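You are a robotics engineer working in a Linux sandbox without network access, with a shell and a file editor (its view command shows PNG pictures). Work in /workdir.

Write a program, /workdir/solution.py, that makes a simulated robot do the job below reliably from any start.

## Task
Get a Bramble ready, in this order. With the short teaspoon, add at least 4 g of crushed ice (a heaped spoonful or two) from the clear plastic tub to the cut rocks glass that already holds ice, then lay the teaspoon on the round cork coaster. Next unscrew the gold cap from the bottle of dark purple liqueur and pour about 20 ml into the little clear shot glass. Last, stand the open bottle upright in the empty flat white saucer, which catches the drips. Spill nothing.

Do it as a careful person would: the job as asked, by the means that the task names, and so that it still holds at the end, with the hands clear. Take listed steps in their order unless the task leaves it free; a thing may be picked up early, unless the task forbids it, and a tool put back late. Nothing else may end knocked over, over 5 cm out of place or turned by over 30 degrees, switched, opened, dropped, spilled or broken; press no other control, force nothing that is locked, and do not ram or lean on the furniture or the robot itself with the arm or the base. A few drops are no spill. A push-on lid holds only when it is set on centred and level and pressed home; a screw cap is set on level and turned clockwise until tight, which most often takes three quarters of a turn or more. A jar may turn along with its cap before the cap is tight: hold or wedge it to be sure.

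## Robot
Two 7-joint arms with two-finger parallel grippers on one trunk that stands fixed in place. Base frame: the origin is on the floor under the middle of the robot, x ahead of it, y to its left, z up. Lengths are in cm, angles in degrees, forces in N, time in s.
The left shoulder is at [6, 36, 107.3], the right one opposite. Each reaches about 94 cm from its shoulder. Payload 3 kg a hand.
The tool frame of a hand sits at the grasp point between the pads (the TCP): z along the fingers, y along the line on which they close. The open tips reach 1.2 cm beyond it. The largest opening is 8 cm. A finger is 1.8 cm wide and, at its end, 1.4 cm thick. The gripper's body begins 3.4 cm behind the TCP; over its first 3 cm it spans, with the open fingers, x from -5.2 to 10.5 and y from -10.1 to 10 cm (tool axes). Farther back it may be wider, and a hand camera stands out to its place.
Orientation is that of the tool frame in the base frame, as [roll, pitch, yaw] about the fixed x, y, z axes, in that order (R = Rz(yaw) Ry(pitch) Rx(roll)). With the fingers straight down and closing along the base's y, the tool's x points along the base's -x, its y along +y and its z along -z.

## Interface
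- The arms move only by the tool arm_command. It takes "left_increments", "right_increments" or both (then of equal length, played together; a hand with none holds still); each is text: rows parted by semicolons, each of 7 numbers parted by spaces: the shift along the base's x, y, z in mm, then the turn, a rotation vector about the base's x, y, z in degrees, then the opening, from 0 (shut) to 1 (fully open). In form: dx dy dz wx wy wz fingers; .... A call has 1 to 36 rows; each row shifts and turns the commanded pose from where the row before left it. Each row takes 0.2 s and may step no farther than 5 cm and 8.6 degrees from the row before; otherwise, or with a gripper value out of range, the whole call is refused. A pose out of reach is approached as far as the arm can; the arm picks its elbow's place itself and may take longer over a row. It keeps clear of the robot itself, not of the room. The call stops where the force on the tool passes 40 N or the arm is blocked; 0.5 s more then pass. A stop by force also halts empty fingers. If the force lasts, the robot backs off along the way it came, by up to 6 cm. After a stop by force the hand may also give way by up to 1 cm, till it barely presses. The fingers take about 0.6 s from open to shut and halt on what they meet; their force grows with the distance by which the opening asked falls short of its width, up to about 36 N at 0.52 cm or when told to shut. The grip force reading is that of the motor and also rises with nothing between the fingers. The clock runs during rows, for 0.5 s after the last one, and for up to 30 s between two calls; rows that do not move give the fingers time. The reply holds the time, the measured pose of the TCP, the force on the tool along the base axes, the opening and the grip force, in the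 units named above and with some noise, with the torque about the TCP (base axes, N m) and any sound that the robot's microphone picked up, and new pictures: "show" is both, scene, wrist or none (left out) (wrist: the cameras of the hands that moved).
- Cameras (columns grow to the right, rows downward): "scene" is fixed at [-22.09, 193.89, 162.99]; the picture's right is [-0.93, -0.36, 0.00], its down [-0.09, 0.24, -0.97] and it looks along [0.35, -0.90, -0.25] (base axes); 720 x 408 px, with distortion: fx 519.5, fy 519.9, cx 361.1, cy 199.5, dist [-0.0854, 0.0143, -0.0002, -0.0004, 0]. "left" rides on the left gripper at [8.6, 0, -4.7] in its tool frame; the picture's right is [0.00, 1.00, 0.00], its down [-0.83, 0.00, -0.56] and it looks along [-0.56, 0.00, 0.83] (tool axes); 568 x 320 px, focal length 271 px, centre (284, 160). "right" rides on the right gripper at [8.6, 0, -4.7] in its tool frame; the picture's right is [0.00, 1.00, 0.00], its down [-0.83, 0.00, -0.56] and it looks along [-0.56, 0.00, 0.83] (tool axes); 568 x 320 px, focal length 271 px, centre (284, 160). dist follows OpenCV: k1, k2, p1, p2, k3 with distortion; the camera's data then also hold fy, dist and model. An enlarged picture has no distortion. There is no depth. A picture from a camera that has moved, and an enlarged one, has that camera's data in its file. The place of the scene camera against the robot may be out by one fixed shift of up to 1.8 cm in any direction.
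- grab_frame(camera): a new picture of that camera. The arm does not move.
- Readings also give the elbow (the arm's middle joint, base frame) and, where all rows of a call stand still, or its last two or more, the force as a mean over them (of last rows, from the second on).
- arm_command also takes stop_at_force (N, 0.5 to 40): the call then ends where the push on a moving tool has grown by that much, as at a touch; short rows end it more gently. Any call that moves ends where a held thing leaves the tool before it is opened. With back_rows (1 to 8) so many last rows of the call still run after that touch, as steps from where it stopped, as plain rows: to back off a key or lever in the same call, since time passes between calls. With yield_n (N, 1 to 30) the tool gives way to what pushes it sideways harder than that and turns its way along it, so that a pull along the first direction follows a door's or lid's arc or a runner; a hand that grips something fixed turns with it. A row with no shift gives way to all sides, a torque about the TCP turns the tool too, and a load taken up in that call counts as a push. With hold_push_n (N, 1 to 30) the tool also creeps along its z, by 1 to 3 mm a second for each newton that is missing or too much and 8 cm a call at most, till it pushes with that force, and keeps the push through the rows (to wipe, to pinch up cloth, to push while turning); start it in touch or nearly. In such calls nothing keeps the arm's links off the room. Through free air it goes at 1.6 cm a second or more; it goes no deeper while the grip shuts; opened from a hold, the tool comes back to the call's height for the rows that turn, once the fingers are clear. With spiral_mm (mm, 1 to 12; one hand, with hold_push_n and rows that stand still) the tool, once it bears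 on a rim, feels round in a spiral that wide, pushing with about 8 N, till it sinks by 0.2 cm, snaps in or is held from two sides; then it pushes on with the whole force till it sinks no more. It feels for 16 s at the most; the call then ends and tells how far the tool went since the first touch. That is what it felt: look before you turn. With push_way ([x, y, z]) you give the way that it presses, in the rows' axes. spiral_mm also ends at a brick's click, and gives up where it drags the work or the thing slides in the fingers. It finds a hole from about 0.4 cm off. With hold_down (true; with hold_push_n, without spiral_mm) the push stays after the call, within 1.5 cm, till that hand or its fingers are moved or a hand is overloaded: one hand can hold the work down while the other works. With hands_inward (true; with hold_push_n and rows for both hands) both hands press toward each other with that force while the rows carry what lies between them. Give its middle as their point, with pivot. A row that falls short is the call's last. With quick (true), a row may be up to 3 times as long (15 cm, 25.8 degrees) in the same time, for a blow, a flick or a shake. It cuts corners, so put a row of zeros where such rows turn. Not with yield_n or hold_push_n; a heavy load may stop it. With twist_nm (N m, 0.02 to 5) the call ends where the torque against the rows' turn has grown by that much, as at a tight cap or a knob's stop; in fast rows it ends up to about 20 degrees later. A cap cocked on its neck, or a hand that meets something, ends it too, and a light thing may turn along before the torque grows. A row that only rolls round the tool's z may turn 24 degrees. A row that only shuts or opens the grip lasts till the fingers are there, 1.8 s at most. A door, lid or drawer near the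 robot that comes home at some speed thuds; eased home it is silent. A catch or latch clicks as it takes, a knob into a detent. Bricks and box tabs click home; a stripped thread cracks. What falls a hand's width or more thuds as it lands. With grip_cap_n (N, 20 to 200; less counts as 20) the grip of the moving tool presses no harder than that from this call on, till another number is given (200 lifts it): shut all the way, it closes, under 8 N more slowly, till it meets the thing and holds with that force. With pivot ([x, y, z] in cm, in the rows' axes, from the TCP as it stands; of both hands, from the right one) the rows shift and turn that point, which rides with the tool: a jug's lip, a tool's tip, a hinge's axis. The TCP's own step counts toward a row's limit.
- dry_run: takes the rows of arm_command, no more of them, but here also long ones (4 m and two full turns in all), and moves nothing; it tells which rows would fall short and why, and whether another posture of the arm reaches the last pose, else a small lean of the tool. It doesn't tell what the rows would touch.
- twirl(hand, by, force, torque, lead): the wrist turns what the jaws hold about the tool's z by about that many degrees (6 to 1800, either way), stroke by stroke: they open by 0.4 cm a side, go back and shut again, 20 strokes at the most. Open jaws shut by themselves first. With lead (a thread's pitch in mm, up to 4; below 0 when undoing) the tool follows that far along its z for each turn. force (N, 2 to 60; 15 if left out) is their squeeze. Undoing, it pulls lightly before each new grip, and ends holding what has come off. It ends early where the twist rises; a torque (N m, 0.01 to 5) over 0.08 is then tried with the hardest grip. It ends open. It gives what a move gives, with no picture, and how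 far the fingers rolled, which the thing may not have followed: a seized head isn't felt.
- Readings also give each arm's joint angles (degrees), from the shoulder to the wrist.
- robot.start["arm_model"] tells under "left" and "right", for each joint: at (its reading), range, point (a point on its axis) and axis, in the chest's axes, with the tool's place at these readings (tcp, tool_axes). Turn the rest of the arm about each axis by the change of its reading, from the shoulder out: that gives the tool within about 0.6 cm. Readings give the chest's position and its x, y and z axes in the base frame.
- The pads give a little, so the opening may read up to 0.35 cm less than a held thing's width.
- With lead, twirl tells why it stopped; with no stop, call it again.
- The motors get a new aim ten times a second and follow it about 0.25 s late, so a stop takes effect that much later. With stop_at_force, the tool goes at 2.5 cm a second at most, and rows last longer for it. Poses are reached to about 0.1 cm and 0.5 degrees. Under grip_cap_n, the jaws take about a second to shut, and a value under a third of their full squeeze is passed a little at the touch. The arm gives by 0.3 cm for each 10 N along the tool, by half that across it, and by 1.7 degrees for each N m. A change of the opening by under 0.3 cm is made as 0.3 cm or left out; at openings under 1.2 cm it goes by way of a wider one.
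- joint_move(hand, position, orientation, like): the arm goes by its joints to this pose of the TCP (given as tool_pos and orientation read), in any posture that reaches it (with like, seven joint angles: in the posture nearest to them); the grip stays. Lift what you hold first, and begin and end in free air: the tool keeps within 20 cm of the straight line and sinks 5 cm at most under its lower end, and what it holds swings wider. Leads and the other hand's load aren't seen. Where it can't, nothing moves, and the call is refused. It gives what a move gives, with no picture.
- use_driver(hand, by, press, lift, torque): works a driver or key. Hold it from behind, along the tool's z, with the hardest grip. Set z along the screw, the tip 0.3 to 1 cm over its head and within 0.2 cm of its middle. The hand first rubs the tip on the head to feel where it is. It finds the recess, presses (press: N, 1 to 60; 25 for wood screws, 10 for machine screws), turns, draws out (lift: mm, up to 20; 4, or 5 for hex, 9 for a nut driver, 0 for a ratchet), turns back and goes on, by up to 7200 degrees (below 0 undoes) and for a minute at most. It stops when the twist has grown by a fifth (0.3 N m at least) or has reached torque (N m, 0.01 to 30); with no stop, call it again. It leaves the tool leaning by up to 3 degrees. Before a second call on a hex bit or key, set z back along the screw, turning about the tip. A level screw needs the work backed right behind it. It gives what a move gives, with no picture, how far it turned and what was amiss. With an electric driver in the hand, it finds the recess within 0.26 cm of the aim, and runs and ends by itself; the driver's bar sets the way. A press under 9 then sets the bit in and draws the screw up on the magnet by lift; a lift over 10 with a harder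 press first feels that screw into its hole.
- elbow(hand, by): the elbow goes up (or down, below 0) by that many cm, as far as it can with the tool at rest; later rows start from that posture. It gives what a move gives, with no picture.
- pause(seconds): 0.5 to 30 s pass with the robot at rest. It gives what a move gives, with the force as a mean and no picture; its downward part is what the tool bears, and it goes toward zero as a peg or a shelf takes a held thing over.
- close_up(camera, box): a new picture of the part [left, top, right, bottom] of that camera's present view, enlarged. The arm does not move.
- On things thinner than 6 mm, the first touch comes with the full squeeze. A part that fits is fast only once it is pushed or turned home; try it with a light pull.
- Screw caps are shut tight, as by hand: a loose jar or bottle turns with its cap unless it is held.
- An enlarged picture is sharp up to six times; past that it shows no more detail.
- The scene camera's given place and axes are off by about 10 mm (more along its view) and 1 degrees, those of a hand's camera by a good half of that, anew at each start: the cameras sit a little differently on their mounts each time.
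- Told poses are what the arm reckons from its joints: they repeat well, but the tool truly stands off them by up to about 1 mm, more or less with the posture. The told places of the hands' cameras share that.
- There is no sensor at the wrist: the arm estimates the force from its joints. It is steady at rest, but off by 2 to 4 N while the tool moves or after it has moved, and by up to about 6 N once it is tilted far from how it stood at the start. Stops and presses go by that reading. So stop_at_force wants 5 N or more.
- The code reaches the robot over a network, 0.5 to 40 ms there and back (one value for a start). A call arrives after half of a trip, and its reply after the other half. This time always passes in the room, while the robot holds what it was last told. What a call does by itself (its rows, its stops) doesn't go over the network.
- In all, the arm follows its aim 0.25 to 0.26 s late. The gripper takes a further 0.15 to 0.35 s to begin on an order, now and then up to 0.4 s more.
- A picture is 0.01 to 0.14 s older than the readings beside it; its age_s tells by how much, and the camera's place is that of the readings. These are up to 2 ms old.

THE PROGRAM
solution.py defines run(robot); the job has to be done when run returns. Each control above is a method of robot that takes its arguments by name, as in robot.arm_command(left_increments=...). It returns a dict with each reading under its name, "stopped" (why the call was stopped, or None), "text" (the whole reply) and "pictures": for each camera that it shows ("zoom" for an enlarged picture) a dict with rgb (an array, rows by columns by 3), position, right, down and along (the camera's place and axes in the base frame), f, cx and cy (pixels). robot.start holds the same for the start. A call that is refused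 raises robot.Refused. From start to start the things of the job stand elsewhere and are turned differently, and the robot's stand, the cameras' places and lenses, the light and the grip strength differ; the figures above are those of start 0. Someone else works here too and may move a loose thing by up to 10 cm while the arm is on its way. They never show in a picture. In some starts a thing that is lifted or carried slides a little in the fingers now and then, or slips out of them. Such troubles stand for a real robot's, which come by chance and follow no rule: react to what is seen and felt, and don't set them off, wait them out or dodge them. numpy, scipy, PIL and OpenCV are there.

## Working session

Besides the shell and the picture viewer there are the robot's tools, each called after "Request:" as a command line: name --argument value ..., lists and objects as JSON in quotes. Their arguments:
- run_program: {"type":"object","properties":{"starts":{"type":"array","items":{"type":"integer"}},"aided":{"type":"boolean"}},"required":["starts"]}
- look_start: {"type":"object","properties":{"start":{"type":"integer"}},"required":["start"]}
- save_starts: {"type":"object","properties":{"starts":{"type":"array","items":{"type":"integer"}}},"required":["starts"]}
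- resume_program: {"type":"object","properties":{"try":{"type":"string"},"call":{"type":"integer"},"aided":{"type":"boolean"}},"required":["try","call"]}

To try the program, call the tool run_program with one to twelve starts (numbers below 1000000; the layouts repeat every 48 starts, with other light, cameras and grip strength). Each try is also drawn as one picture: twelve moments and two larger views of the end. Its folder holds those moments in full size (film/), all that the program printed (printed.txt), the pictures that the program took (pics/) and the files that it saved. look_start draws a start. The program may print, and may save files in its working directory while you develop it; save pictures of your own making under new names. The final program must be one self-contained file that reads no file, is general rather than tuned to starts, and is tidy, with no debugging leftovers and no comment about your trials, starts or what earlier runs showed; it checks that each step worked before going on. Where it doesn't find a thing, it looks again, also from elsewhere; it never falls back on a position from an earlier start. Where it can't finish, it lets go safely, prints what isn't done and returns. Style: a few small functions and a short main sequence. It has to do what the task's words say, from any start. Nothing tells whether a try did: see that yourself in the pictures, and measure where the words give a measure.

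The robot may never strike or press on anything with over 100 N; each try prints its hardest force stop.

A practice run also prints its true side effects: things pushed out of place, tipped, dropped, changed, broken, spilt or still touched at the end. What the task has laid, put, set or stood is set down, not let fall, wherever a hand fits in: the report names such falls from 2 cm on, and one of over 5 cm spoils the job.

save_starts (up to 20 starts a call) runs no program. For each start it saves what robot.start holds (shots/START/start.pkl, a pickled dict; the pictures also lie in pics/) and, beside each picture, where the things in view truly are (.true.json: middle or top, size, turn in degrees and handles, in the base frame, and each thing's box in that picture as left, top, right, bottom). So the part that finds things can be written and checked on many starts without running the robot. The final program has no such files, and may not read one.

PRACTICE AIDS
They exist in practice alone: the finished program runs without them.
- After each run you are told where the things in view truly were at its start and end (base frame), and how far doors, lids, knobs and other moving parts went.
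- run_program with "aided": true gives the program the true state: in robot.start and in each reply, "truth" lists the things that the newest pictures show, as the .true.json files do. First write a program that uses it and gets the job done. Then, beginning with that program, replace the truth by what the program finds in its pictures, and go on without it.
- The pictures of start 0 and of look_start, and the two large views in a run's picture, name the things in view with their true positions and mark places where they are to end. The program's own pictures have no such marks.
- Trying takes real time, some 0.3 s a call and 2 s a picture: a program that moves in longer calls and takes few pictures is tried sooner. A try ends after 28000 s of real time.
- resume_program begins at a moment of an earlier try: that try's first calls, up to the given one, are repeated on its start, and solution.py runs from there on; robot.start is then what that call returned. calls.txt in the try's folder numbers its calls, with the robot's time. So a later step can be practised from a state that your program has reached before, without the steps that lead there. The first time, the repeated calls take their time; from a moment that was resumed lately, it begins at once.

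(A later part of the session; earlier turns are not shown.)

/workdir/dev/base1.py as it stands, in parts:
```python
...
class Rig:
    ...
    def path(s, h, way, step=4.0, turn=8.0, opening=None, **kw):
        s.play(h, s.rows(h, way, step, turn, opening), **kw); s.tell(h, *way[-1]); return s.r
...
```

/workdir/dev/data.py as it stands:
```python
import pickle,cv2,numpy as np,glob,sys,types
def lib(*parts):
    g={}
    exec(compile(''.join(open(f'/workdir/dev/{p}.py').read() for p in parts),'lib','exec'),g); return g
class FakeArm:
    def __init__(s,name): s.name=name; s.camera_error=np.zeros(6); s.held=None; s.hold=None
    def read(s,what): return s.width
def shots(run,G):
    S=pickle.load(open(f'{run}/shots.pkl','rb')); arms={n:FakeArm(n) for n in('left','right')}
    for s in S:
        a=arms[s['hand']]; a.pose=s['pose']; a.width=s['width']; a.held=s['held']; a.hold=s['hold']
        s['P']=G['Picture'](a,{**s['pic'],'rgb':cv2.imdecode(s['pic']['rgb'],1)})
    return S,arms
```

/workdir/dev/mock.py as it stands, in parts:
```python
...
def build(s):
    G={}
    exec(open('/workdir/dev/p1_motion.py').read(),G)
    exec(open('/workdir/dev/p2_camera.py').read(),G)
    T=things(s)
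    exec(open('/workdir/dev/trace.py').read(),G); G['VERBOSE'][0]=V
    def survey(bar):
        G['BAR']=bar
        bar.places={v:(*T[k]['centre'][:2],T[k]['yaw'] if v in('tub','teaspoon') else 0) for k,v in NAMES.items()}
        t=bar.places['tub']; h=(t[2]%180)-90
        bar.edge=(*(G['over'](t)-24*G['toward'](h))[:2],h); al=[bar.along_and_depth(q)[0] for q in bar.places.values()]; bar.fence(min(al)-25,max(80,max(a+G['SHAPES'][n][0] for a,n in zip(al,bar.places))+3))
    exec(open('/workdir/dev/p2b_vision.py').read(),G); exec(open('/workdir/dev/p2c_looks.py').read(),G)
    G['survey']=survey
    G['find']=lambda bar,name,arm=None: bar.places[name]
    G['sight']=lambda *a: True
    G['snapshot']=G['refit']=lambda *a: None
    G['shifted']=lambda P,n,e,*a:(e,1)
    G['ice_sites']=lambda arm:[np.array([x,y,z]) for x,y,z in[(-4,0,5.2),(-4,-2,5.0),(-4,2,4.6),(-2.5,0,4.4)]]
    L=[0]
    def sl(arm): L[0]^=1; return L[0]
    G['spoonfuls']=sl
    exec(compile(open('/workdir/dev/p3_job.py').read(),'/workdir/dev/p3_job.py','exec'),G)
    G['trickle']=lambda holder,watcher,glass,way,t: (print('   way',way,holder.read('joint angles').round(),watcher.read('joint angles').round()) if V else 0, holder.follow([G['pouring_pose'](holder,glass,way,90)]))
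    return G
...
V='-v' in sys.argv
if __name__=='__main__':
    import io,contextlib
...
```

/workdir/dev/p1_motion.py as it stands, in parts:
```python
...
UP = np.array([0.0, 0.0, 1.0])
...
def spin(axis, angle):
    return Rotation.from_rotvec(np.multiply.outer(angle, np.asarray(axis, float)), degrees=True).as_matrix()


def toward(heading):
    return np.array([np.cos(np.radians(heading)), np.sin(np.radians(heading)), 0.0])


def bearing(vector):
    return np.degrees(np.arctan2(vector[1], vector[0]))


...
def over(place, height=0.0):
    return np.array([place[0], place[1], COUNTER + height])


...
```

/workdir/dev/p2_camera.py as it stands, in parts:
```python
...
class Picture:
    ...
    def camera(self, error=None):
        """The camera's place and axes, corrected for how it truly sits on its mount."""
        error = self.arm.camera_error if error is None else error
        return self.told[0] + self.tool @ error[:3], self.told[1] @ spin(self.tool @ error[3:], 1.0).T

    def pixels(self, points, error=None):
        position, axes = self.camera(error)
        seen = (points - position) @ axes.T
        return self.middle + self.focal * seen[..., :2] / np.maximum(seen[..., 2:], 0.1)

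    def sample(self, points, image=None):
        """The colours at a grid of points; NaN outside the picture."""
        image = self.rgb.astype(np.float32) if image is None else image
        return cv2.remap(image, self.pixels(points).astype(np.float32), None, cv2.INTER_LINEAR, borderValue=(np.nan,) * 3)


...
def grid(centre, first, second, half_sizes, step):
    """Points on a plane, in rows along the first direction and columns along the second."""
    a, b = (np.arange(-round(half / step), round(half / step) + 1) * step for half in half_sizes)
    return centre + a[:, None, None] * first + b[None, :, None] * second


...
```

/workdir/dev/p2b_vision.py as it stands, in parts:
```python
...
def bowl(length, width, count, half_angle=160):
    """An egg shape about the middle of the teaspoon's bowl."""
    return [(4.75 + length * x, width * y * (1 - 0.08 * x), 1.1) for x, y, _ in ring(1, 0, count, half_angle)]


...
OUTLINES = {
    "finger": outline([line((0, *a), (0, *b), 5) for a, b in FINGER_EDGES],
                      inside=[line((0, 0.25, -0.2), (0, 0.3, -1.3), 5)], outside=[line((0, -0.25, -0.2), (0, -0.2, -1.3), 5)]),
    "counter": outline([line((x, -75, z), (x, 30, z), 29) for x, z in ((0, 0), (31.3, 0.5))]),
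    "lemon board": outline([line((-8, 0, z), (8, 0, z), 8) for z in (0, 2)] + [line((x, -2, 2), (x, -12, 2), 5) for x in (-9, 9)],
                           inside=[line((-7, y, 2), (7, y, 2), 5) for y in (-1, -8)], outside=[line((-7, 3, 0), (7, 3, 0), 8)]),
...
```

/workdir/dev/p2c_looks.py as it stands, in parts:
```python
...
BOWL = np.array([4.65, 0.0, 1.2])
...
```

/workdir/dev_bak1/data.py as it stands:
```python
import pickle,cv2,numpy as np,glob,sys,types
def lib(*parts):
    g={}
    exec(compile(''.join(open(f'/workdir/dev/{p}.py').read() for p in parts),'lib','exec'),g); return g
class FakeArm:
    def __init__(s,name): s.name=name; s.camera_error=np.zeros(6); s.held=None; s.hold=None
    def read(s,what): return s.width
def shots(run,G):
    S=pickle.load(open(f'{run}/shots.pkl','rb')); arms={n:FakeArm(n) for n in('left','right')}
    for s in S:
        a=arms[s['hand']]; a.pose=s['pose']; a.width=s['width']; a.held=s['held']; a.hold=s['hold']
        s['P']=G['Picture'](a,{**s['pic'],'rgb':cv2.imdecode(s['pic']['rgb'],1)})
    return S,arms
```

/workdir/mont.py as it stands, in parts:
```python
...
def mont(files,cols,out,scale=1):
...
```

Request:
run_program --starts '[0,2,5,8]' --aided true

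```text
start 0: the program ran to its end; ended at 448 s after 367 calls; force stops 0; side effects: none; picture: runs/018_start0/film.png
truly, at the start (base frame, cm): teaspoon middle [56.4, 19.3, 90.7], turned 16.0 degrees; ice tub middle [72.0, 25.0, 94.3], turned 90.0 degrees; cut rocks glass middle [71.7, 3.7, 94.8], turned -85.0 degrees; spare coaster middle [56.6, 33.9, 90.3], turned 150.0 degrees; blackberry liqueur bottle middle [73.4, -16.3, 101.1], turned -77.0 degrees; shot glass middle [61.2, -12.6, 93.0], turned 30.0 degrees; lemon slice dish middle [56.8, -30.1, 90.9], turned -125.0 degrees; lid middle [73.4, -16.3, 111.6], turned -77.0 degrees
truly, at the end (base frame, cm): teaspoon middle [56.5, 35.0, 91.2], turned -101.0 degrees; ice tub middle [72.0, 25.0, 94.3], turned 90.0 degrees; cut rocks glass middle [71.7, 3.7, 94.8], turned -85.0 degrees; spare coaster middle [56.6, 33.8, 90.3], turned 150.0 degrees; blackberry liqueur bottle middle [56.7, -29.8, 101.6], turned -31.0 degrees; shot glass middle [61.2, -12.6, 93.0], turned 30.0 degrees; lemon slice dish middle [56.8, -30.1, 90.9], turned -125.0 degrees; lemon half middle [58.0, -75.0, 94.0], turned 140.0 degrees
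truly, parts that move: right glass cupboard door turns from 0 (shut) to 108 (open) degrees: 0 at the start, 0 to 0 on the way, 0 at the end; top bar drawer unit drawer slides from 0 (shut) to 475 (open) mm: 0 at the start, 0 to 0 on the way, 0 at the end
  sight teaspoon left False miss 1.6/16 ['0.33', '0.36'] shot 8 t 51.8
= survey 0-58 cpu 27 roc 0.4 coa 0.2 bot 0.2 sho 0.1 sau 0.2 tub 0.1 tea 0.1 board 84
  refit empty bowl False off [-0.3 -0.1  0.3] 7 -> [-0.3 -0.1  0.3] 7 w 0.62 shot 27
Setback: the spoon brings up too little ice.
  refit empty bowl False off [-0.4 -0.1  0.3] 6 -> [-0.4 -0.1  0.3] 6 w 0.62 shot 39
  refit empty bowl False off [-0.4 -0.2  0.2] 6 -> [-0.4 -0.2  0.2] 6 w 0.62 shot 45
= add_ice 58-252 cpu 14 ice 2.8-6.6 0.99 0.30 0.28 0.29 0.28 0.29 0.54 0.31 0.75 0.83 1.34 0.22
= uncap 272-338 cpu 3 cap [-0.1 -0.   0.1] 0.82
= pour 356-421 cpu 5 87.4:0 87.4:3 87.4:6 87.4:7 87.9:9 87.9:13 87.9:15 87.9:18 82.8:18
  sight bottle right True miss 1.3/0 ['0.64'] shot 101 t 437.0
Done: the ice is in, and 18 ml are poured.
end 448 real 885

start 2: the program ran to its end; ended at 202 s after 163 calls; force stops 0; side effects: teaspoon is still touched; picture: runs/018_start2/film.png
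truly, at the start (base frame, cm): teaspoon middle [59.9, 22.0, 90.7], turned -90.0 degrees; ice tub middle [77.0, 30.0, 94.3], turned 90.0 degrees; cut rocks glass middle [71.2, 9.9, 94.8], turned 172.0 degrees; spare coaster middle [58.8, 42.8, 90.3], turned 101.0 degrees; blackberry liqueur bottle middle [57.2, -6.3, 101.1], turned -95.0 degrees; shot glass middle [69.1, -0.4, 93.0], turned 55.0 degrees; lemon slice dish middle [68.3, -23.8, 90.9], turned 7.0 degrees; lid middle [57.2, -6.3, 111.6], turned -95.0 degrees
truly, at the end (base frame, cm): teaspoon middle [70.0, 15.8, 121.5], turned -90.0 degrees; ice tub middle [77.0, 30.0, 94.3], turned 90.0 degrees; cut rocks glass middle [71.2, 9.9, 94.8], turned 172.0 degrees; spare coaster middle [58.8, 42.8, 90.3], turned 101.0 degrees; blackberry liqueur bottle middle [57.2, -6.3, 101.1], turned -95.0 degrees; shot glass middle [69.1, -0.4, 93.0], turned 55.0 degrees; lemon slice dish middle [68.3, -23.8, 90.9], turned 7.0 degrees; lid middle [57.2, -6.3, 111.6], turned -95.0 degrees; bar mat middle [98.8, 23.0, 90.5], turned 90.0 degrees
= survey 0-54 cpu 25 roc 0.3 coa 0.2 bot 0.2 sho 0.2 sau 0.3 tub 0.2 tea 0.3 board 85
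  refit empty bowl True off [-1.  -0.  -0.2] 3 -> [-0.3 -0.  -0.1] -3 w 0.55 shot 26
  refit empty bowl False off [-1.  -0.1 -0.4] 6 -> [-1.  -0.1 -0.4] 6 w 0.51 shot 32
= add_ice 54-188 cpu 11 ice 2.8-6.6 0.69 0.46 0.53 0.51 1.29 0.55 1.51 0.50
  refit empty bowl True off [-1.1 -0.1 -0.4] 6 -> [-0.3 -0.1 -0.2] -5 w 0.51 shot 38
Setback: the left arm has no clear way.
Setback: the left arm has no clear way.
Setback: the left arm has no clear way.
Setback: the left arm has no clear way.
Setback: the left arm has no clear way.
= lay_spoon 188-198 cpu 3
Not done: laying the teaspoon on the coaster, unscrewing the cap, putting the cap down, pouring the liqueur, standing the bottle in the saucer.
end 202 real 370

start 5: the program ran to its end; ended at 282 s after 218 calls; force stops 0; side effects: teaspoon is still touched; picture: runs/018_start5/film.png
truly, at the start (base frame, cm): teaspoon middle [48.9, 21.9, 90.7], turned 149.0 degrees; ice tub middle [67.0, 20.0, 94.3], turned 90.0 degrees; cut rocks glass middle [64.4, 2.1, 94.8], turned 146.0 degrees; spare coaster middle [58.6, 36.8, 90.3], turned -115.0 degrees; blackberry liqueur bottle middle [50.0, -17.7, 101.1], turned -164.0 degrees; shot glass middle [56.5, -7.9, 93.0], turned -162.0 degrees; lemon slice dish middle [54.8, -42.8, 90.9], turned -60.0 degrees; lid middle [50.0, -17.7, 111.6], turned -164.0 degrees
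truly, at the end (base frame, cm): teaspoon middle [58.0, 1.6, 121.9], turned 60.0 degrees; ice tub middle [67.0, 20.0, 94.3], turned 90.0 degrees; cut rocks glass middle [64.4, 2.1, 94.8], turned 146.0 degrees; spare coaster middle [58.6, 36.8, 90.3], turned -115.0 degrees; blackberry liqueur bottle middle [50.0, -17.7, 101.1], turned -164.0 degrees; shot glass middle [56.5, -7.9, 93.0], turned -162.0 degrees; lemon slice dish middle [54.8, -42.8, 90.9], turned -60.0 degrees; lid middle [50.0, -17.7, 111.6], turned -164.0 degrees; spirit measure middle [79.5, -22.5, 95.4], turned 90.0 degrees; lemon half middle [59.0, -71.5, 94.0], turned -170.0 degrees
= survey 0-51 cpu 24 roc 0.0 coa 0.2 bot 0.1 sho 0.1 sau 0.1 tub 0.1 tea 0.5 board 86
  sight tub left True miss 3.6/89 ['0.39', '0.46'] shot 22 t 112.5
  refit empty bowl True off [-1.9 -0.1 -0.1] 5 -> [ 0.2 -0.1 -0.1] -11 w 0.5 shot 29
Setback: the spoon brings up too little ice.
Setback: the left arm has no clear way.
Setback: the left arm has no clear way.
Setback: the left arm has no clear way.
Setback: the left arm has no clear way.
= add_ice 51-278 cpu 22 ice 3.0-7.0 0.39 0.31 0.72 0.86 0.32 0.29 0.30 0.32 0.24 0.22 0.57 0.31
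Not done: adding the ice, laying the teaspoon on the coaster, unscrewing the cap, putting the cap down, pouring the liqueur, standing the bottle in the saucer.
end 282 real 505

start 8: the program ran to its end; ended at 518 s after 450 calls; force stops 0; side effects: liqueur is still touched; picture: runs/018_start8/film.png
truly, at the start (base frame, cm): teaspoon middle [46.9, -29.2, 90.7], turned -168.0 degrees; ice tub middle [65.0, -36.8, 94.3], turned 45.0 degrees; cut rocks glass middle [47.7, -46.3, 94.8], turned 54.0 degrees; spare coaster middle [63.1, -14.2, 90.3], turned -33.0 degrees; blackberry liqueur bottle middle [25.2, -52.3, 101.1], turned -161.0 degrees; shot glass middle [37.2, -44.1, 93.0], turned -124.0 degrees; lemon slice dish middle [9.0, -83.3, 90.9], turned -159.0 degrees; lid middle [25.2, -52.3, 111.6], turned -161.0 degrees; spirit measure middle [43.8, -75.7, 95.4], turned 45.0 degrees; steel shaker middle [40.3, -86.3, 99.8], turned 45.0 degrees
truly, at the end (base frame, cm): teaspoon middle [63.2, -13.5, 91.2], turned -100.0 degrees; ice tub middle [65.0, -36.8, 94.3], turned 45.0 degrees; cut rocks glass middle [47.7, -46.3, 94.8], turned 54.0 degrees; spare coaster middle [63.1, -14.3, 90.3], turned -33.0 degrees; blackberry liqueur bottle middle [21.9, -77.8, 101.2], turned 100.0 degrees; shot glass middle [37.2, -44.1, 93.0], turned -124.0 degrees; lemon slice dish middle [9.0, -83.3, 90.9], turned -159.0 degrees; bar spoon middle [29.8, -85.6, 91.4], turned 46.0 degrees; steel shaker middle [40.3, -86.3, 99.8], turned 45.0 degrees; spirit measure middle [43.8, -75.7, 95.4], turned 45.0 degrees; bar mat middle [44.2, -89.8, 90.5], turned 45.0 degrees; top bar drawer unit drawer middle [10.6, -94.7, 77.7], slid to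 0.0 (shut 0.0, open 47.5); lemon half middle [-5.3, -95.8, 94.0], turned 145.0 degrees; coil strainer middle [36.8, -100.6, 91.6], turned 113.0 degrees; small shaker tin middle [53.7, -91.2, 97.4], turned 45.0 degrees; juice beaker middle [2.1, -109.6, 94.3], turned 45.0 degrees
truly, parts that move: top bar drawer unit drawer slides from 0 (shut) to 475 (open) mm: 0 at the start, 0 to 0 on the way, 0 at the end
= survey 0-58 cpu 25 roc 0.2 coa 0.1 bot 0.1 sho 0.0 sau 0.2 tub 0.3 tea 0.2 board 85
  sight rocks glass right False miss 0.2/0 ['0.35', '0.35'] shot 17 t 103.3
  sight rocks glass right False miss 0.2/0 ['0.33', '0.35'] shot 19 t 115.2
= add_ice 58-206 cpu 16 ice 2.6-6.6 0.60 0.16 0.45 0.18 1.11 0.40 1.34 0.19
  sight coaster right False miss 0.1/0 ['0.24', '0.25'] shot 41 t 211.6
  sight coaster right False miss 0.3/0 ['0.22', '0.25'] shot 43 t 223.1
= uncap 238-301 cpu 2 cap [-0.1  0.1 -0.1] 0.89
= pour 321-410 cpu 7 86.4:3 86.4:6 86.4:10 86.4:13 86.4:14 86.6:15 86.6:18 81.9:17 81.9:17 82.5:17 82.5:17 82.5:17 83.1:17 83.1:17 83.1:17 83.4:17 83.6:17 83.6:17 84.1:17 84.2:17 84.2:17 84.8:17 84.8:17 84.8:17 85.1:17 85.3:17 85.6:17 85.9:17 85.9:17 86.2:17 86.4:18 86.4:18 86.7:18 87.0:20 82.1:21
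  sight saucer left False miss 0.2/0 ['0.12', '0.28'] shot 115 t 424.1
  sight saucer left False miss 0.2/0 ['0.07', '0.25'] shot 116 t 428.7
Setback: the saucer is not to be found.
  sight saucer left False miss 0.2/0 ['0.12', '0.28'] shot 117 t 442.2
  sight saucer left False miss 0.2/0 ['0.07', '0.26'] shot 118 t 446.2
Setback: the saucer is not to be found.
  sight saucer left False miss 0.2/0 ['0.12', '0.27'] shot 119 t 462.6
  sight saucer left False miss 0.2/0 ['0.05', '0.28'] shot 120 t 466.4
Setback: the saucer is not to be found.
  sight saucer left False miss 0.2/0 ['0.12', '0.28'] shot 121 t 481.1
  sight saucer left False miss 0.2/0 ['0.06', '0.24'] shot 122 t 485.8
Setback: the saucer is not to be found.
  sight saucer left False miss 0.2/0 ['0.12', '0.28'] shot 123 t 498.8
  sight saucer left False miss 0.2/0 ['0.07', '0.29'] shot 124 t 503.2
Setback: the saucer is not to be found.
= stand_bottle 410-503 cpu 30
Not done: standing the bottle in the saucer.
end 518 real 1194
```

```bash
cd /workdir && cat runs/018_start5/log.txt | head -60; cat > sh.py <<'EOF'
"""python3 sh.py run out cols [tag|indices] [crop]"""
import sys; sys.path.insert(0,'/workdir/dev')
from data import *; from mont import mont
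G=lib('p1_motion','p2_camera','p2b_vision','p2c_looks'); globals().update(G); np.set_printoptions(precision=2,suppress=True,linewidth=200)
def load(run):
    S,arms=shots(f'/workdir/runs/{run}',G)
    for s in S: arms[s['hand']].camera_error=s['error']
    return S,arms
def tp(s,n):
    t=s['truth'][n]; return (t['centre'][0],t['centre'][1],t['yaw'] if n in ("tub","teaspoon") else 0)
def lab(im,t):
    im=np.ascontiguousarray(im[:,:,::-1]); cv2.putText(im,t,(3,14),0,.45,(0,0,0),3); cv2.putText(im,t,(3,14),0,.45,(0,255,0),1); return im
def bowlcrop(s,r=50,k=2,marks=True):
    p,R=s['pose']; pos,ax=p+R@s['hold'][0],R@s['hold'][1]; P=s['P']; x,y=P.pixels(pos+ax@BOWL).astype(int)
    im=cv2.resize(P.rgb,None,fx=k,fy=k,interpolation=cv2.INTER_CUBIC)
    if marks:
        for u,v in P.pixels(pos+np.array(bowl(2.25,1.4,14))@ax.T): cv2.circle(im,(int((u+.5)*k),int((v+.5)*k)),1,(255,0,0),-1)
    return im[max(0,(y-r)*k):(y+r+25)*k,(x-r)*k:(x+r)*k]
if __name__=='__main__':
    S,_=load(sys.argv[1]); sel=sys.argv[4:]
    idx=[i for i,s in enumerate(S) if str(i) in sel or s['tag'] in sel]
    mont([lab(S[i]['P'].rgb,f"{i} {S[i]['tag']} {S[i]['time']}") for i in idx],int(sys.argv[3]),sys.argv[2])
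EOF
cat > t37.py <<'EOF'
from sh import *
ims=[]
for run in sys.argv[1:]:
    S,_=load(run); L=[lab(bowlcrop(s,42,2)[::-1,::-1],f"{run[4:]} {i} {s['tag'][:5]}") for i,s in enumerate(S) if s['tag'] in('spoonfuls','check_spoon')]
    ims+=L+[np.zeros((10,10,3),np.uint8)]*(-len(L)%9)
mont(ims,9,'v/a.png')
EOF
python3 t37.py 018_start0 018_start2 018_start5
```

```text
== survey 0.0 call 0
  sight teaspoon left True miss 0.5/2 ['0.09', '0.64'] shot 8 t 50.7
= survey 0-51 cpu 24 roc 0.0 coa 0.2 bot 0.1 sho 0.1 sau 0.1 tub 0.1 tea 0.5 board 86
== add_ice 50.7 call 36
  sight tub left True miss 0.1/0 ['0.66'] shot 9 t 59.0
[3.2 3.  3.2 3.2 3.2 4.2 3.2 4.  4.4 4.6 5.  5.2 5.4 6.  6.2 6.2 6.4 6.6 6.4 6.6 7. ]
  sight teaspoon left True miss 0.1/2 ['0.60'] shot 12 t 66.8
  sight teaspoon left True miss 0.2/0 ['0.57'] shot 13 t 68.3
  refit empty bowl True off [-0.2 -0.1  0.1] -0 -> [-0.  -0.1  0.1] -0 w 0.59 shot 14
  sight tub left True miss 0.2/0 ['0.64'] shot 15 t 82.1
  sight tub left True miss 0.3/0 ['0.39', '0.39'] shot 16 t 83.9
  sight rocks glass left True miss 0.2/0 ['0.39', '0.39'] shot 17 t 94.9
  refit empty bowl True off [-0. -0.  0.] -0 -> [-0.4 -0.   0.1] -4 w 0.59 shot 20
  sight tub left True miss 0.0/1 ['0.65'] shot 21 t 110.5
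  sight tub left True miss 3.6/89 ['0.39', '0.46'] shot 22 t 112.5
  sight tub left True miss 0.1/0 ['0.49', '0.75'] shot 23 t 124.8
  sight tub left True miss 0.2/1 ['0.59'] shot 24 t 132.3
  sight tub left True miss 0.1/0 ['0.44', '0.44'] shot 25 t 134.1
  sight rocks glass left True miss 0.1/0 ['0.57'] shot 26 t 146.1
  refit empty bowl True off [-1.9 -0.1 -0.1] 5 -> [ 0.2 -0.1 -0.1] -11 w 0.5 shot 29
  sight tub left True miss 0.1/0 ['0.54', '0.51'] shot 30 t 160.7
  sight tub left True miss 0.1/0 ['0.66'] shot 31 t 163.7
  sight rocks glass left True miss 0.1/0 ['0.54', '0.54'] shot 32 t 176.2
  refit empty bowl True off [ 0.2 -0.  -0.1] 12 -> [ 0.2 -0.  -0.1] 10 w 0.5 shot 35
  sight tub left True miss 0.1/0 ['0.56'] shot 36 t 191.3
  sight tub left True miss 0.6/0 ['0.58'] shot 37 t 193.4
  sight rocks glass left True miss 0.2/0 ['0.55', '0.55'] shot 38 t 205.4
  refit empty bowl True off [ 0.2 -0.1 -0.2] 9 -> [ 0.1 -0.1 -0.2] 7 w 0.5 shot 41
  sight tub left True miss 0.1/1 ['0.53', '0.53'] shot 42 t 220.3
  sight tub left True miss 0.2/0 ['0.68'] shot 43 t 223.0
  sight rocks glass left True miss 0.3/0 ['0.53', '0.53'] shot 44 t 235.0
  refit empty bowl True off [-0.2 -0.1 -0.2] 10 -> [ 0.  -0.1 -0.1] 0 w 0.48 shot 47
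  sight tub left True miss 0.6/0 ['0.61'] shot 48 t 248.7
  sight tub left True miss 0.2/0 ['0.63'] shot 49 t 250.4
  sight rocks glass left True miss 0.1/0 ['0.60'] shot 50 t 262.8
  refit empty bowl True off [-0.4 -0.1 -0.2] 6 -> [ 0.3 -0.1 -0.3] -11 w 0.45 shot 53
  refit empty bowl True off [ 0.2 -0.  -0.3] -11 -> [ 0.1 -0.  -0.3] -11 w 0.45 shot 54
  refit empty bowl True off [ 0.1 -0.  -0.3] -11 -> [ 0.1 -0.  -0.3] -11 w 0.45 shot 55
  refit empty bowl True off [ 0.1 -0.  -0.3] -11 -> [ 0.1 -0.  -0.3] -11 w 0.45 shot 56
= add_ice 51-278 cpu 22 ice 3.0-7.0 0.39 0.31 0.72 0.86 0.32 0.29 0.30 0.32 0.24 0.22 0.57 0.31
end 282 real 505
```

View /workdir/v/a.png

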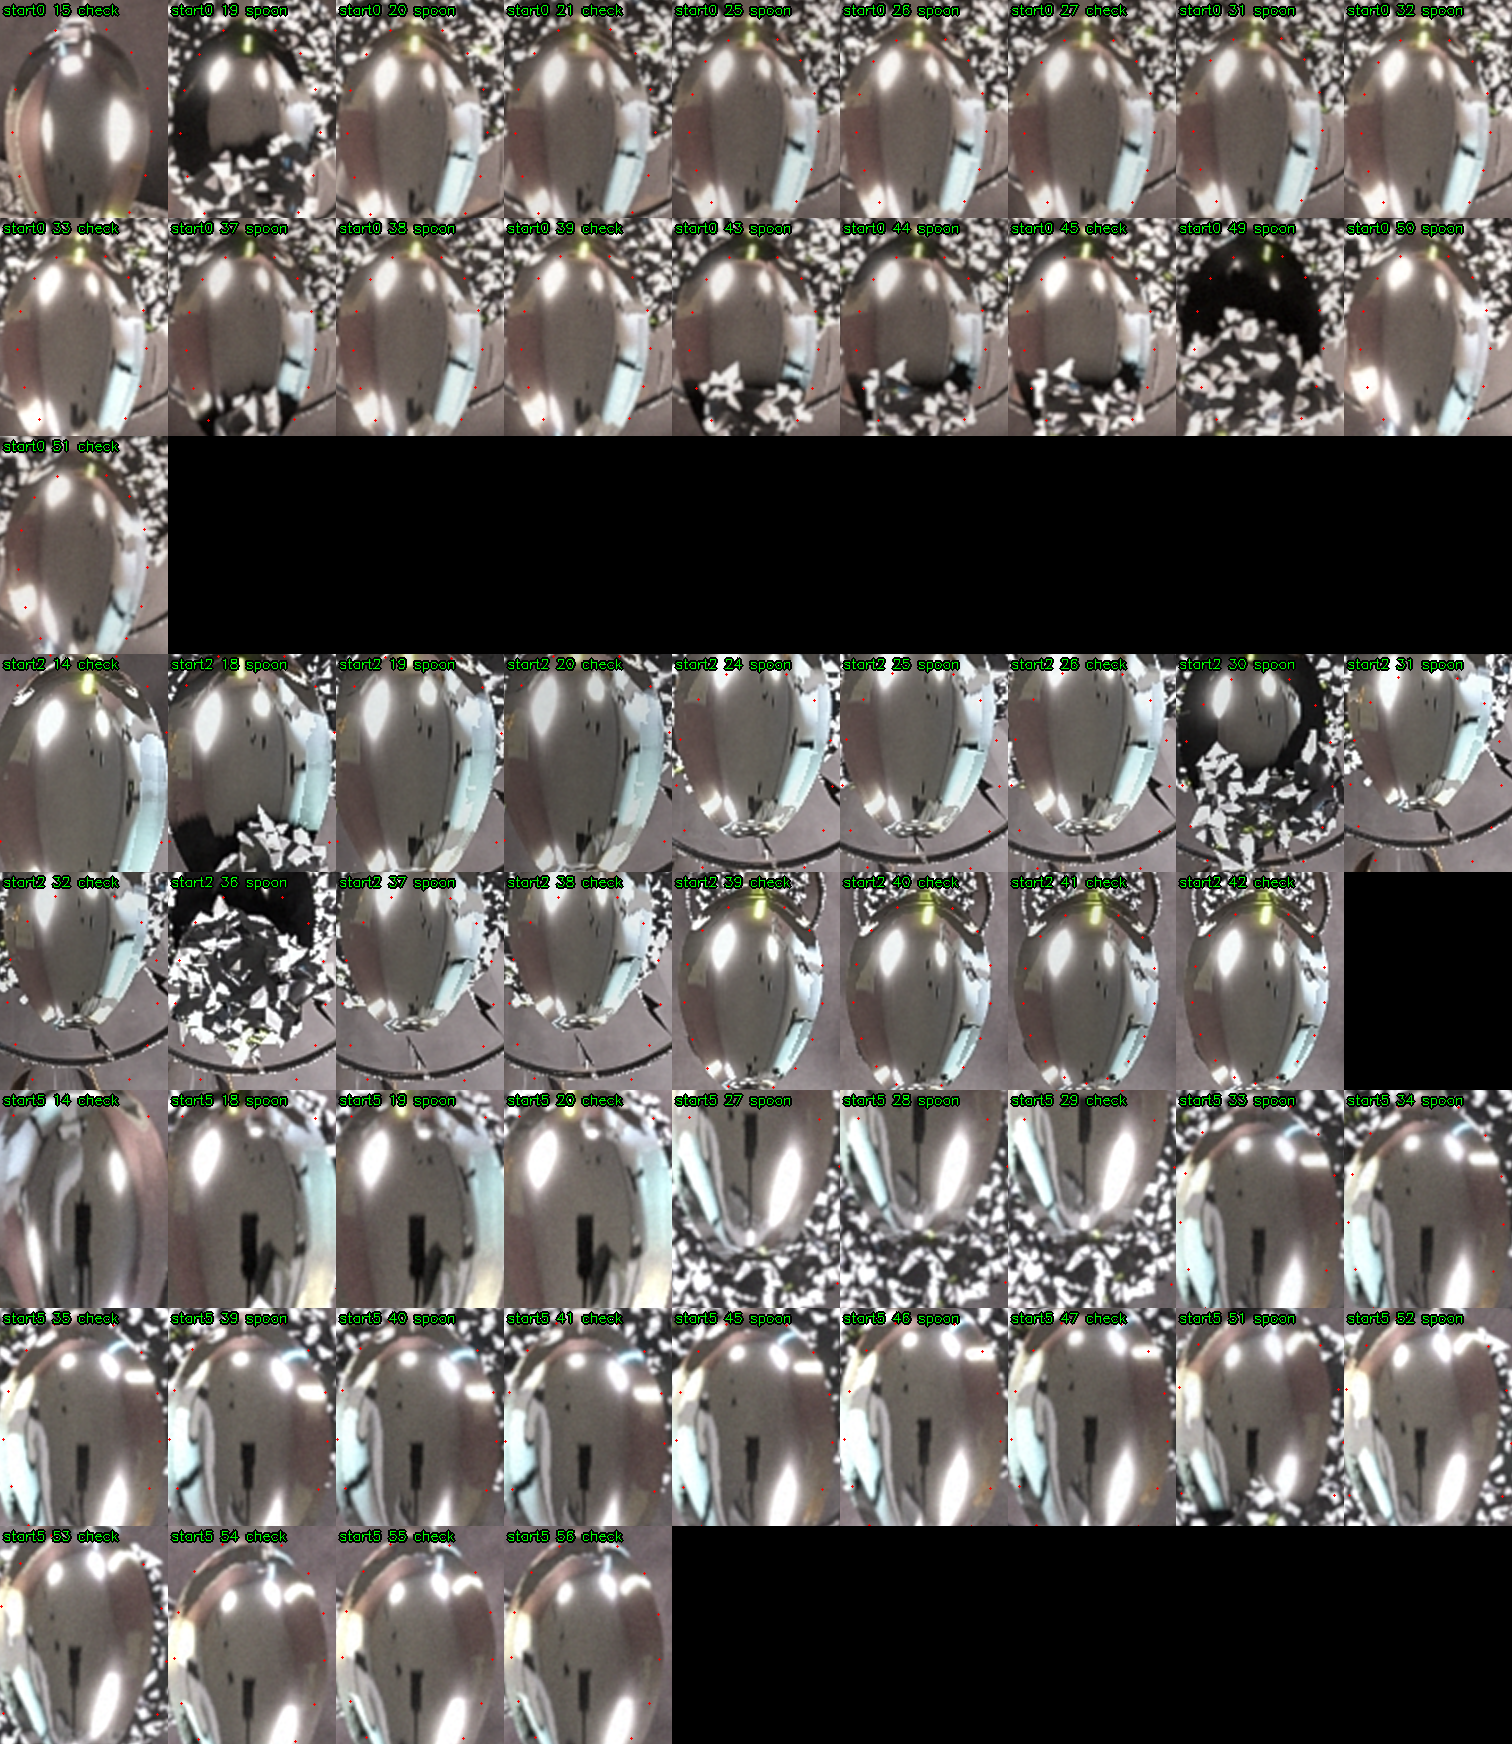

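```bash
cd /workdir && grep -h "relief" runs/016_start*/printed.txt; for s in 0 2 8; do grep -A2 "sight tub" runs/018_start$s/log.txt | grep "^\["; done; sed -n 60,100p runs/018_start5/calls.txt | cut -c1-260
```

```text
relief [5.2 5.6 6.  6.2 5.8 5.4 4.6 4.2 3.8 3.4 2.4 2.4 2.4 2.4 2.4]
relief [4.2 4.4 4.8 4.8 4.2 3.6 3.2 2.8 2.4 1.4 1.4 1.4 1.4 1.4 1.6]
relief [5.2 5.6 6.2 6.4 6.  5.6 5.  4.6 4.2 3.8 3.  3.  2.8 2.8 2.8]
relief [4.4 4.8 5.4 5.4 5.  4.4 4.  3.4 3.2 2.2 2.2 2.2 2.2 2.2 2.2]
relief [4.4 4.8 5.2 5.8 5.8 5.2 4.6 4.4 4.  3.6 2.6 2.4 2.4 2.4 2.6]
relief [4.8 5.2 5.6 6.2 6.4 5.8 5.2 4.6 4.4 4.  3.8 2.8 2.6 2.6 2.6]
relief [3.4 3.8 4.6 4.8 4.8 4.6 4.  3.6 3.2 2.8 1.8 1.8 1.8 1.8 1.8]
relief [5.2 5.6 6.  6.6 6.4 6.  5.4 5.  4.6 4.4 3.6 3.2 3.2 3.2 3.2]
[6.6 6.2 5.8 6.2 5.8 5.6 5.8 5.4 4.8 4.8 4.4 4.  4.2 3.6 2.8 4.  2.8 2.8 3.  2.8 2.8]
[6.6 6.  5.8 6.4 6.  5.8 5.8 5.6 5.  4.8 4.6 4.2 4.2 3.8 2.8 4.  2.8 2.8 3.4 2.8 2.8]
[6.6 6.  5.8 6.4 5.8 5.6 5.8 5.4 4.8 4.8 4.4 4.  4.2 3.6 2.8 4.  2.8 2.6 3.  2.8 2.6]
60 73.4 s arm_command
61 75.3 s arm_command
62 75.3 s grab_frame
63 75.6 s dry_run
64 77.3 s arm_command
65 80.8 s joint_move
66 80.8 s dry_run
67 82.1 s arm_command
68 82.2 s grab_frame
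69 83.9 s arm_command
70 83.9 s grab_frame
71 85.8 s arm_command
72 89.9 s arm_command
73 92.1 s arm_command
74 92.4 s dry_run
75 94.9 s arm_command
76 94.9 s grab_frame
77 95.3 s grab_frame
78 100.4 s arm_command
79 101.6 s pause
80 104.8 s arm_command
81 104.8 s grab_frame
82 104.9 s grab_frame
83 105.2 s dry_run
84 106.9 s arm_command
85 109.2 s joint_move
86 109.2 s dry_run
87 110.5 s arm_command
88 110.6 s grab_frame
89 112.5 s arm_command
90 112.5 s grab_frame
91 114.6 s arm_command
92 114.7 s dry_run
93 116.2 s arm_command
94 123.5 s joint_move
95 123.5 s dry_run
96 124.8 s arm_command
97 124.9 s grab_frame
98 125.6 s dry_run
99 127.1 s arm_command
100 131.0 s joint_move
```

```bash
cd /workdir && cat > t38.py <<'EOF'
from sh import *
ims=[]
for run in sys.argv[1:]:
    S,_=load(run); Z=[s for s in S if s['tag']=='ice_sites' and s['kind']=='close_up']; tub=Z[0]['places']['tub']; pictures=[z['P'] for z in Z[:2]]
    heights, likeness = np.arange(0.4, 8, 0.2), []
    for height in heights:
        plane = grid(over(tub, height), toward(tub[2]), toward(tub[2] + 90), (8, 5.5), 0.1)
        a, b = (np.nan_to_num(picture.sample(plane).mean(2)) for picture in pictures)
        a, b = (image - cv2.GaussianBlur(image, (0, 0), 4) for image in (a, b))
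        ab, aa, bb = cv2.split(cv2.GaussianBlur(np.dstack([a * b, a * a, b * b]), (0, 0), 7))
        likeness.append(ab / np.sqrt(aa * bb + 1))
    H=heights[np.argmax(likeness,0)]; print(run,H[10:-9:10,55],Z[0]['error'])
    ims+=[pictures[0].rgb[:,:,::-1],cv2.resize(cv2.applyColorMap((H.T*30).astype(np.uint8),cv2.COLORMAP_JET),None,fx=2.8,fy=2.8)]
mont(ims,2,'v/a.png')
EOF
python3 t38.py 018_start0 018_start2 018_start5 018_start8
```

```text
018_start0 [5.  5.4 6.  6.2 5.8 5.4 4.8 4.6 4.  3.8 2.8 2.8 2.8 2.8 2.8] [ 0.53 -0.1  -1.27 -0.13 -0.13  0.1 ]
018_start2 [4.8 5.2 5.8 6.2 6.  5.4 5.  4.6 4.2 3.8 2.8 2.8 2.8 2.8 2.8] [-0.54  0.43  0.98  0.14  0.26 -0.35]
018_start5 [3.  3.  3.  3.  3.2 4.2 4.4 5.  5.2 6.  6.4 6.6 6.4 5.8 5.6] [-0.27  0.43  0.26  0.44 -0.39 -0.39]
018_start8 [5.  5.2 5.8 6.2 6.  5.4 4.8 4.4 4.  3.8 2.8 2.8 2.8 2.8 2.8] [-0.21 -0.19  0.45  0.32 -0.31  0.66]
```

View /workdir/v/a.png

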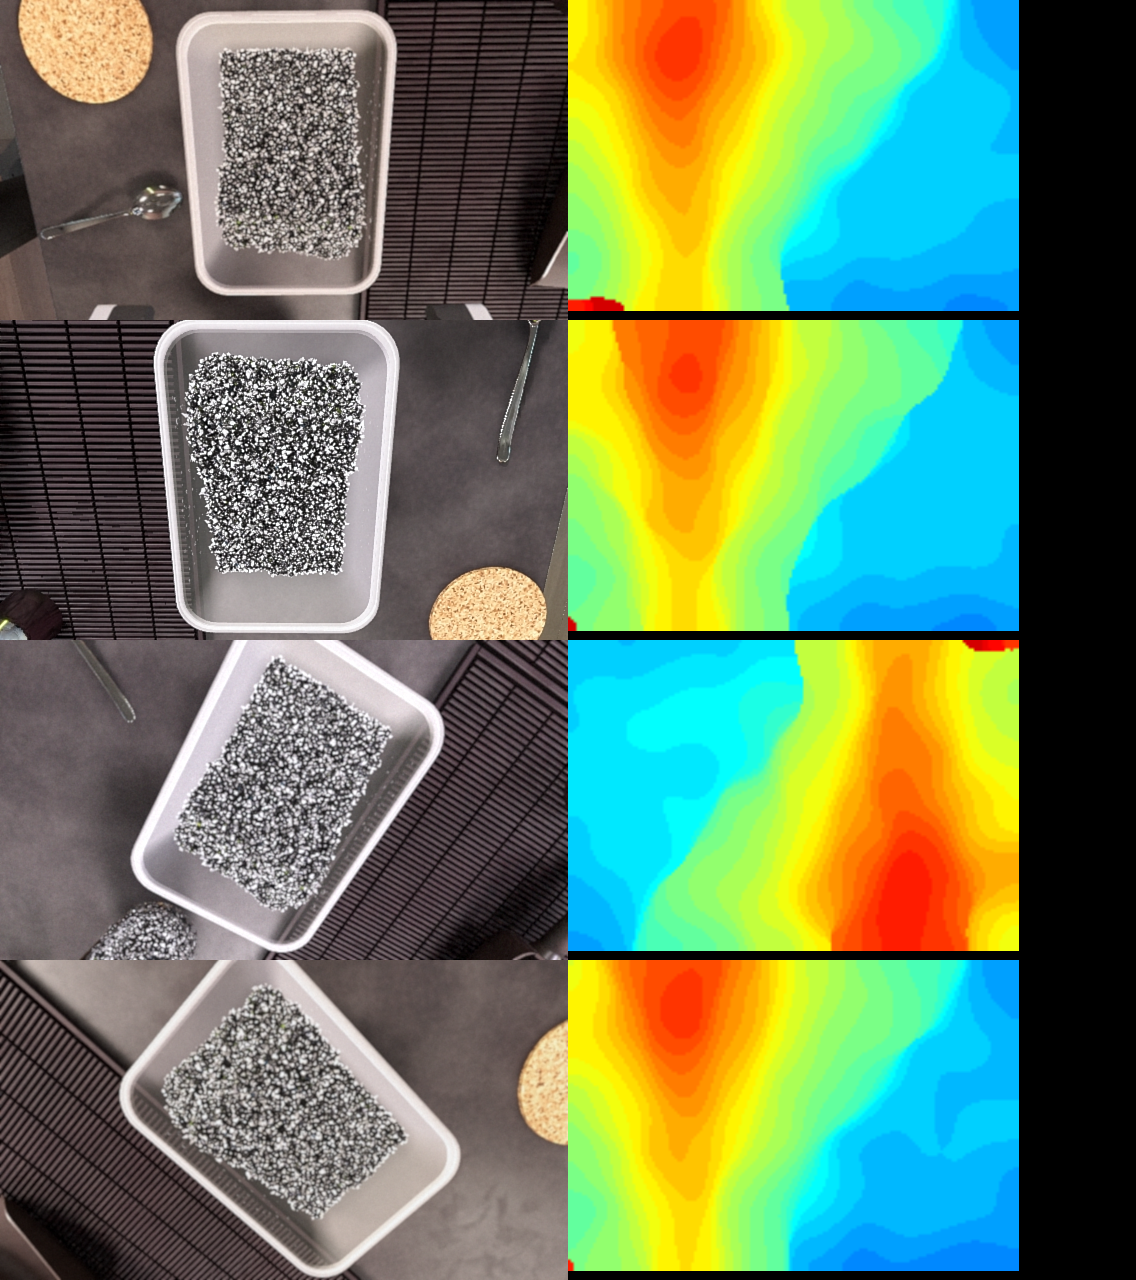

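```bash
cd /workdir && cat > t39.py <<'EOF'
from sh import *
ims=[]
for a in sys.argv[1:]:
    run,i,n=a.split(':'); S,_=load(run); s=S[int(i)]; P=s['P']; im=P.rgb.copy(); pl=tp(s,n) if n in s['truth'] else s['places'][n]
    eye=P.camera()[0]; A=spin(UP,pl[2] if n in ("tub","teaspoon") else bearing(eye-over(pl)))
    for (x,y),e in zip(P.pixels(over(pl)+OUTLINES[n][:3].T@A.T),OUTLINES[n][6]):
        if e>0 and abs(x)<2e3 and abs(y)<2e3: cv2.circle(im,(int(x+.5),int(y+.5)),1,(255,0,0),-1)
    ims.append(lab(im,a))
mont(ims,3,'v/a.png')
EOF
python3 t39.py 018_start0:8:teaspoon 018_start5:22:tub "018_start5:17:rocks glass" "018_start8:17:rocks glass" 018_start8:41:coaster 018_start8:43:coaster 018_start8:115:saucer 018_start8:116:saucer 018_start0:101:bottle; grep -v "sight tub" runs/018_start0/log.txt | tail -22
```

```text
= lay_spoon 252-272 cpu 1
== uncap 271.7 call 208
  sight bottle right True miss 0.2/0 ['0.59'] shot 56 t 278.7
  sight bottle right True miss 0.4/0 ['0.50', '0.50'] shot 57 t 280.0
  sight bottle right True miss 0.0/0 ['0.51', '0.51'] shot 58 t 281.1
  stop: twirl it has come off its thread and is still held t 336.0 ['run', 'persist', 'persist']
= uncap 272-338 cpu 3 cap [-0.1 -0.   0.1] 0.82
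== put_cap_away 338.2 call 236
  stop: arm_command stopped in row 16 (left hand): the force on the tool changed by as much as was asked; the commanded pose now lies on the row's line, as far along as the tool go t 349.8 ['put_cap_aside', 'put_aside', 'set_down']
= put_cap_away 338-356 cpu 1
== pour 356.1 call 249
  sight shot glass left True miss 0.3/0 ['0.47', '0.47'] shot 61 t 361.2
  sight shot glass left True miss 0.0/0 ['0.58'] shot 62 t 381.7
  refit neck True off [ 0.  -0.  -0.3] 0 -> [ 0.  -0.  -0.1] -0 w 5.78 shot 62
= pour 356-421 cpu 5 87.4:0 87.4:3 87.4:6 87.4:7 87.9:9 87.9:13 87.9:15 87.9:18 82.8:18
== stand_bottle 420.8 call 345
  sight saucer left True miss 0.2/0 ['0.52', '0.52'] shot 100 t 428.8
  stop: arm_command stopped in row 16 (right hand): the force on the tool changed by as much as was asked; the commanded pose now lies on the row's line, as far along as the tool g t 433.4 ['stand_bottle', 'release_bottle', 'set_down']
  sight bottle right True miss 1.3/0 ['0.64'] shot 101 t 437.0
  sight saucer left True miss 0.2/0 ['0.49', '0.49'] shot 102 t 437.0
= stand_bottle 421-448 cpu 2
end 448 real 885
```

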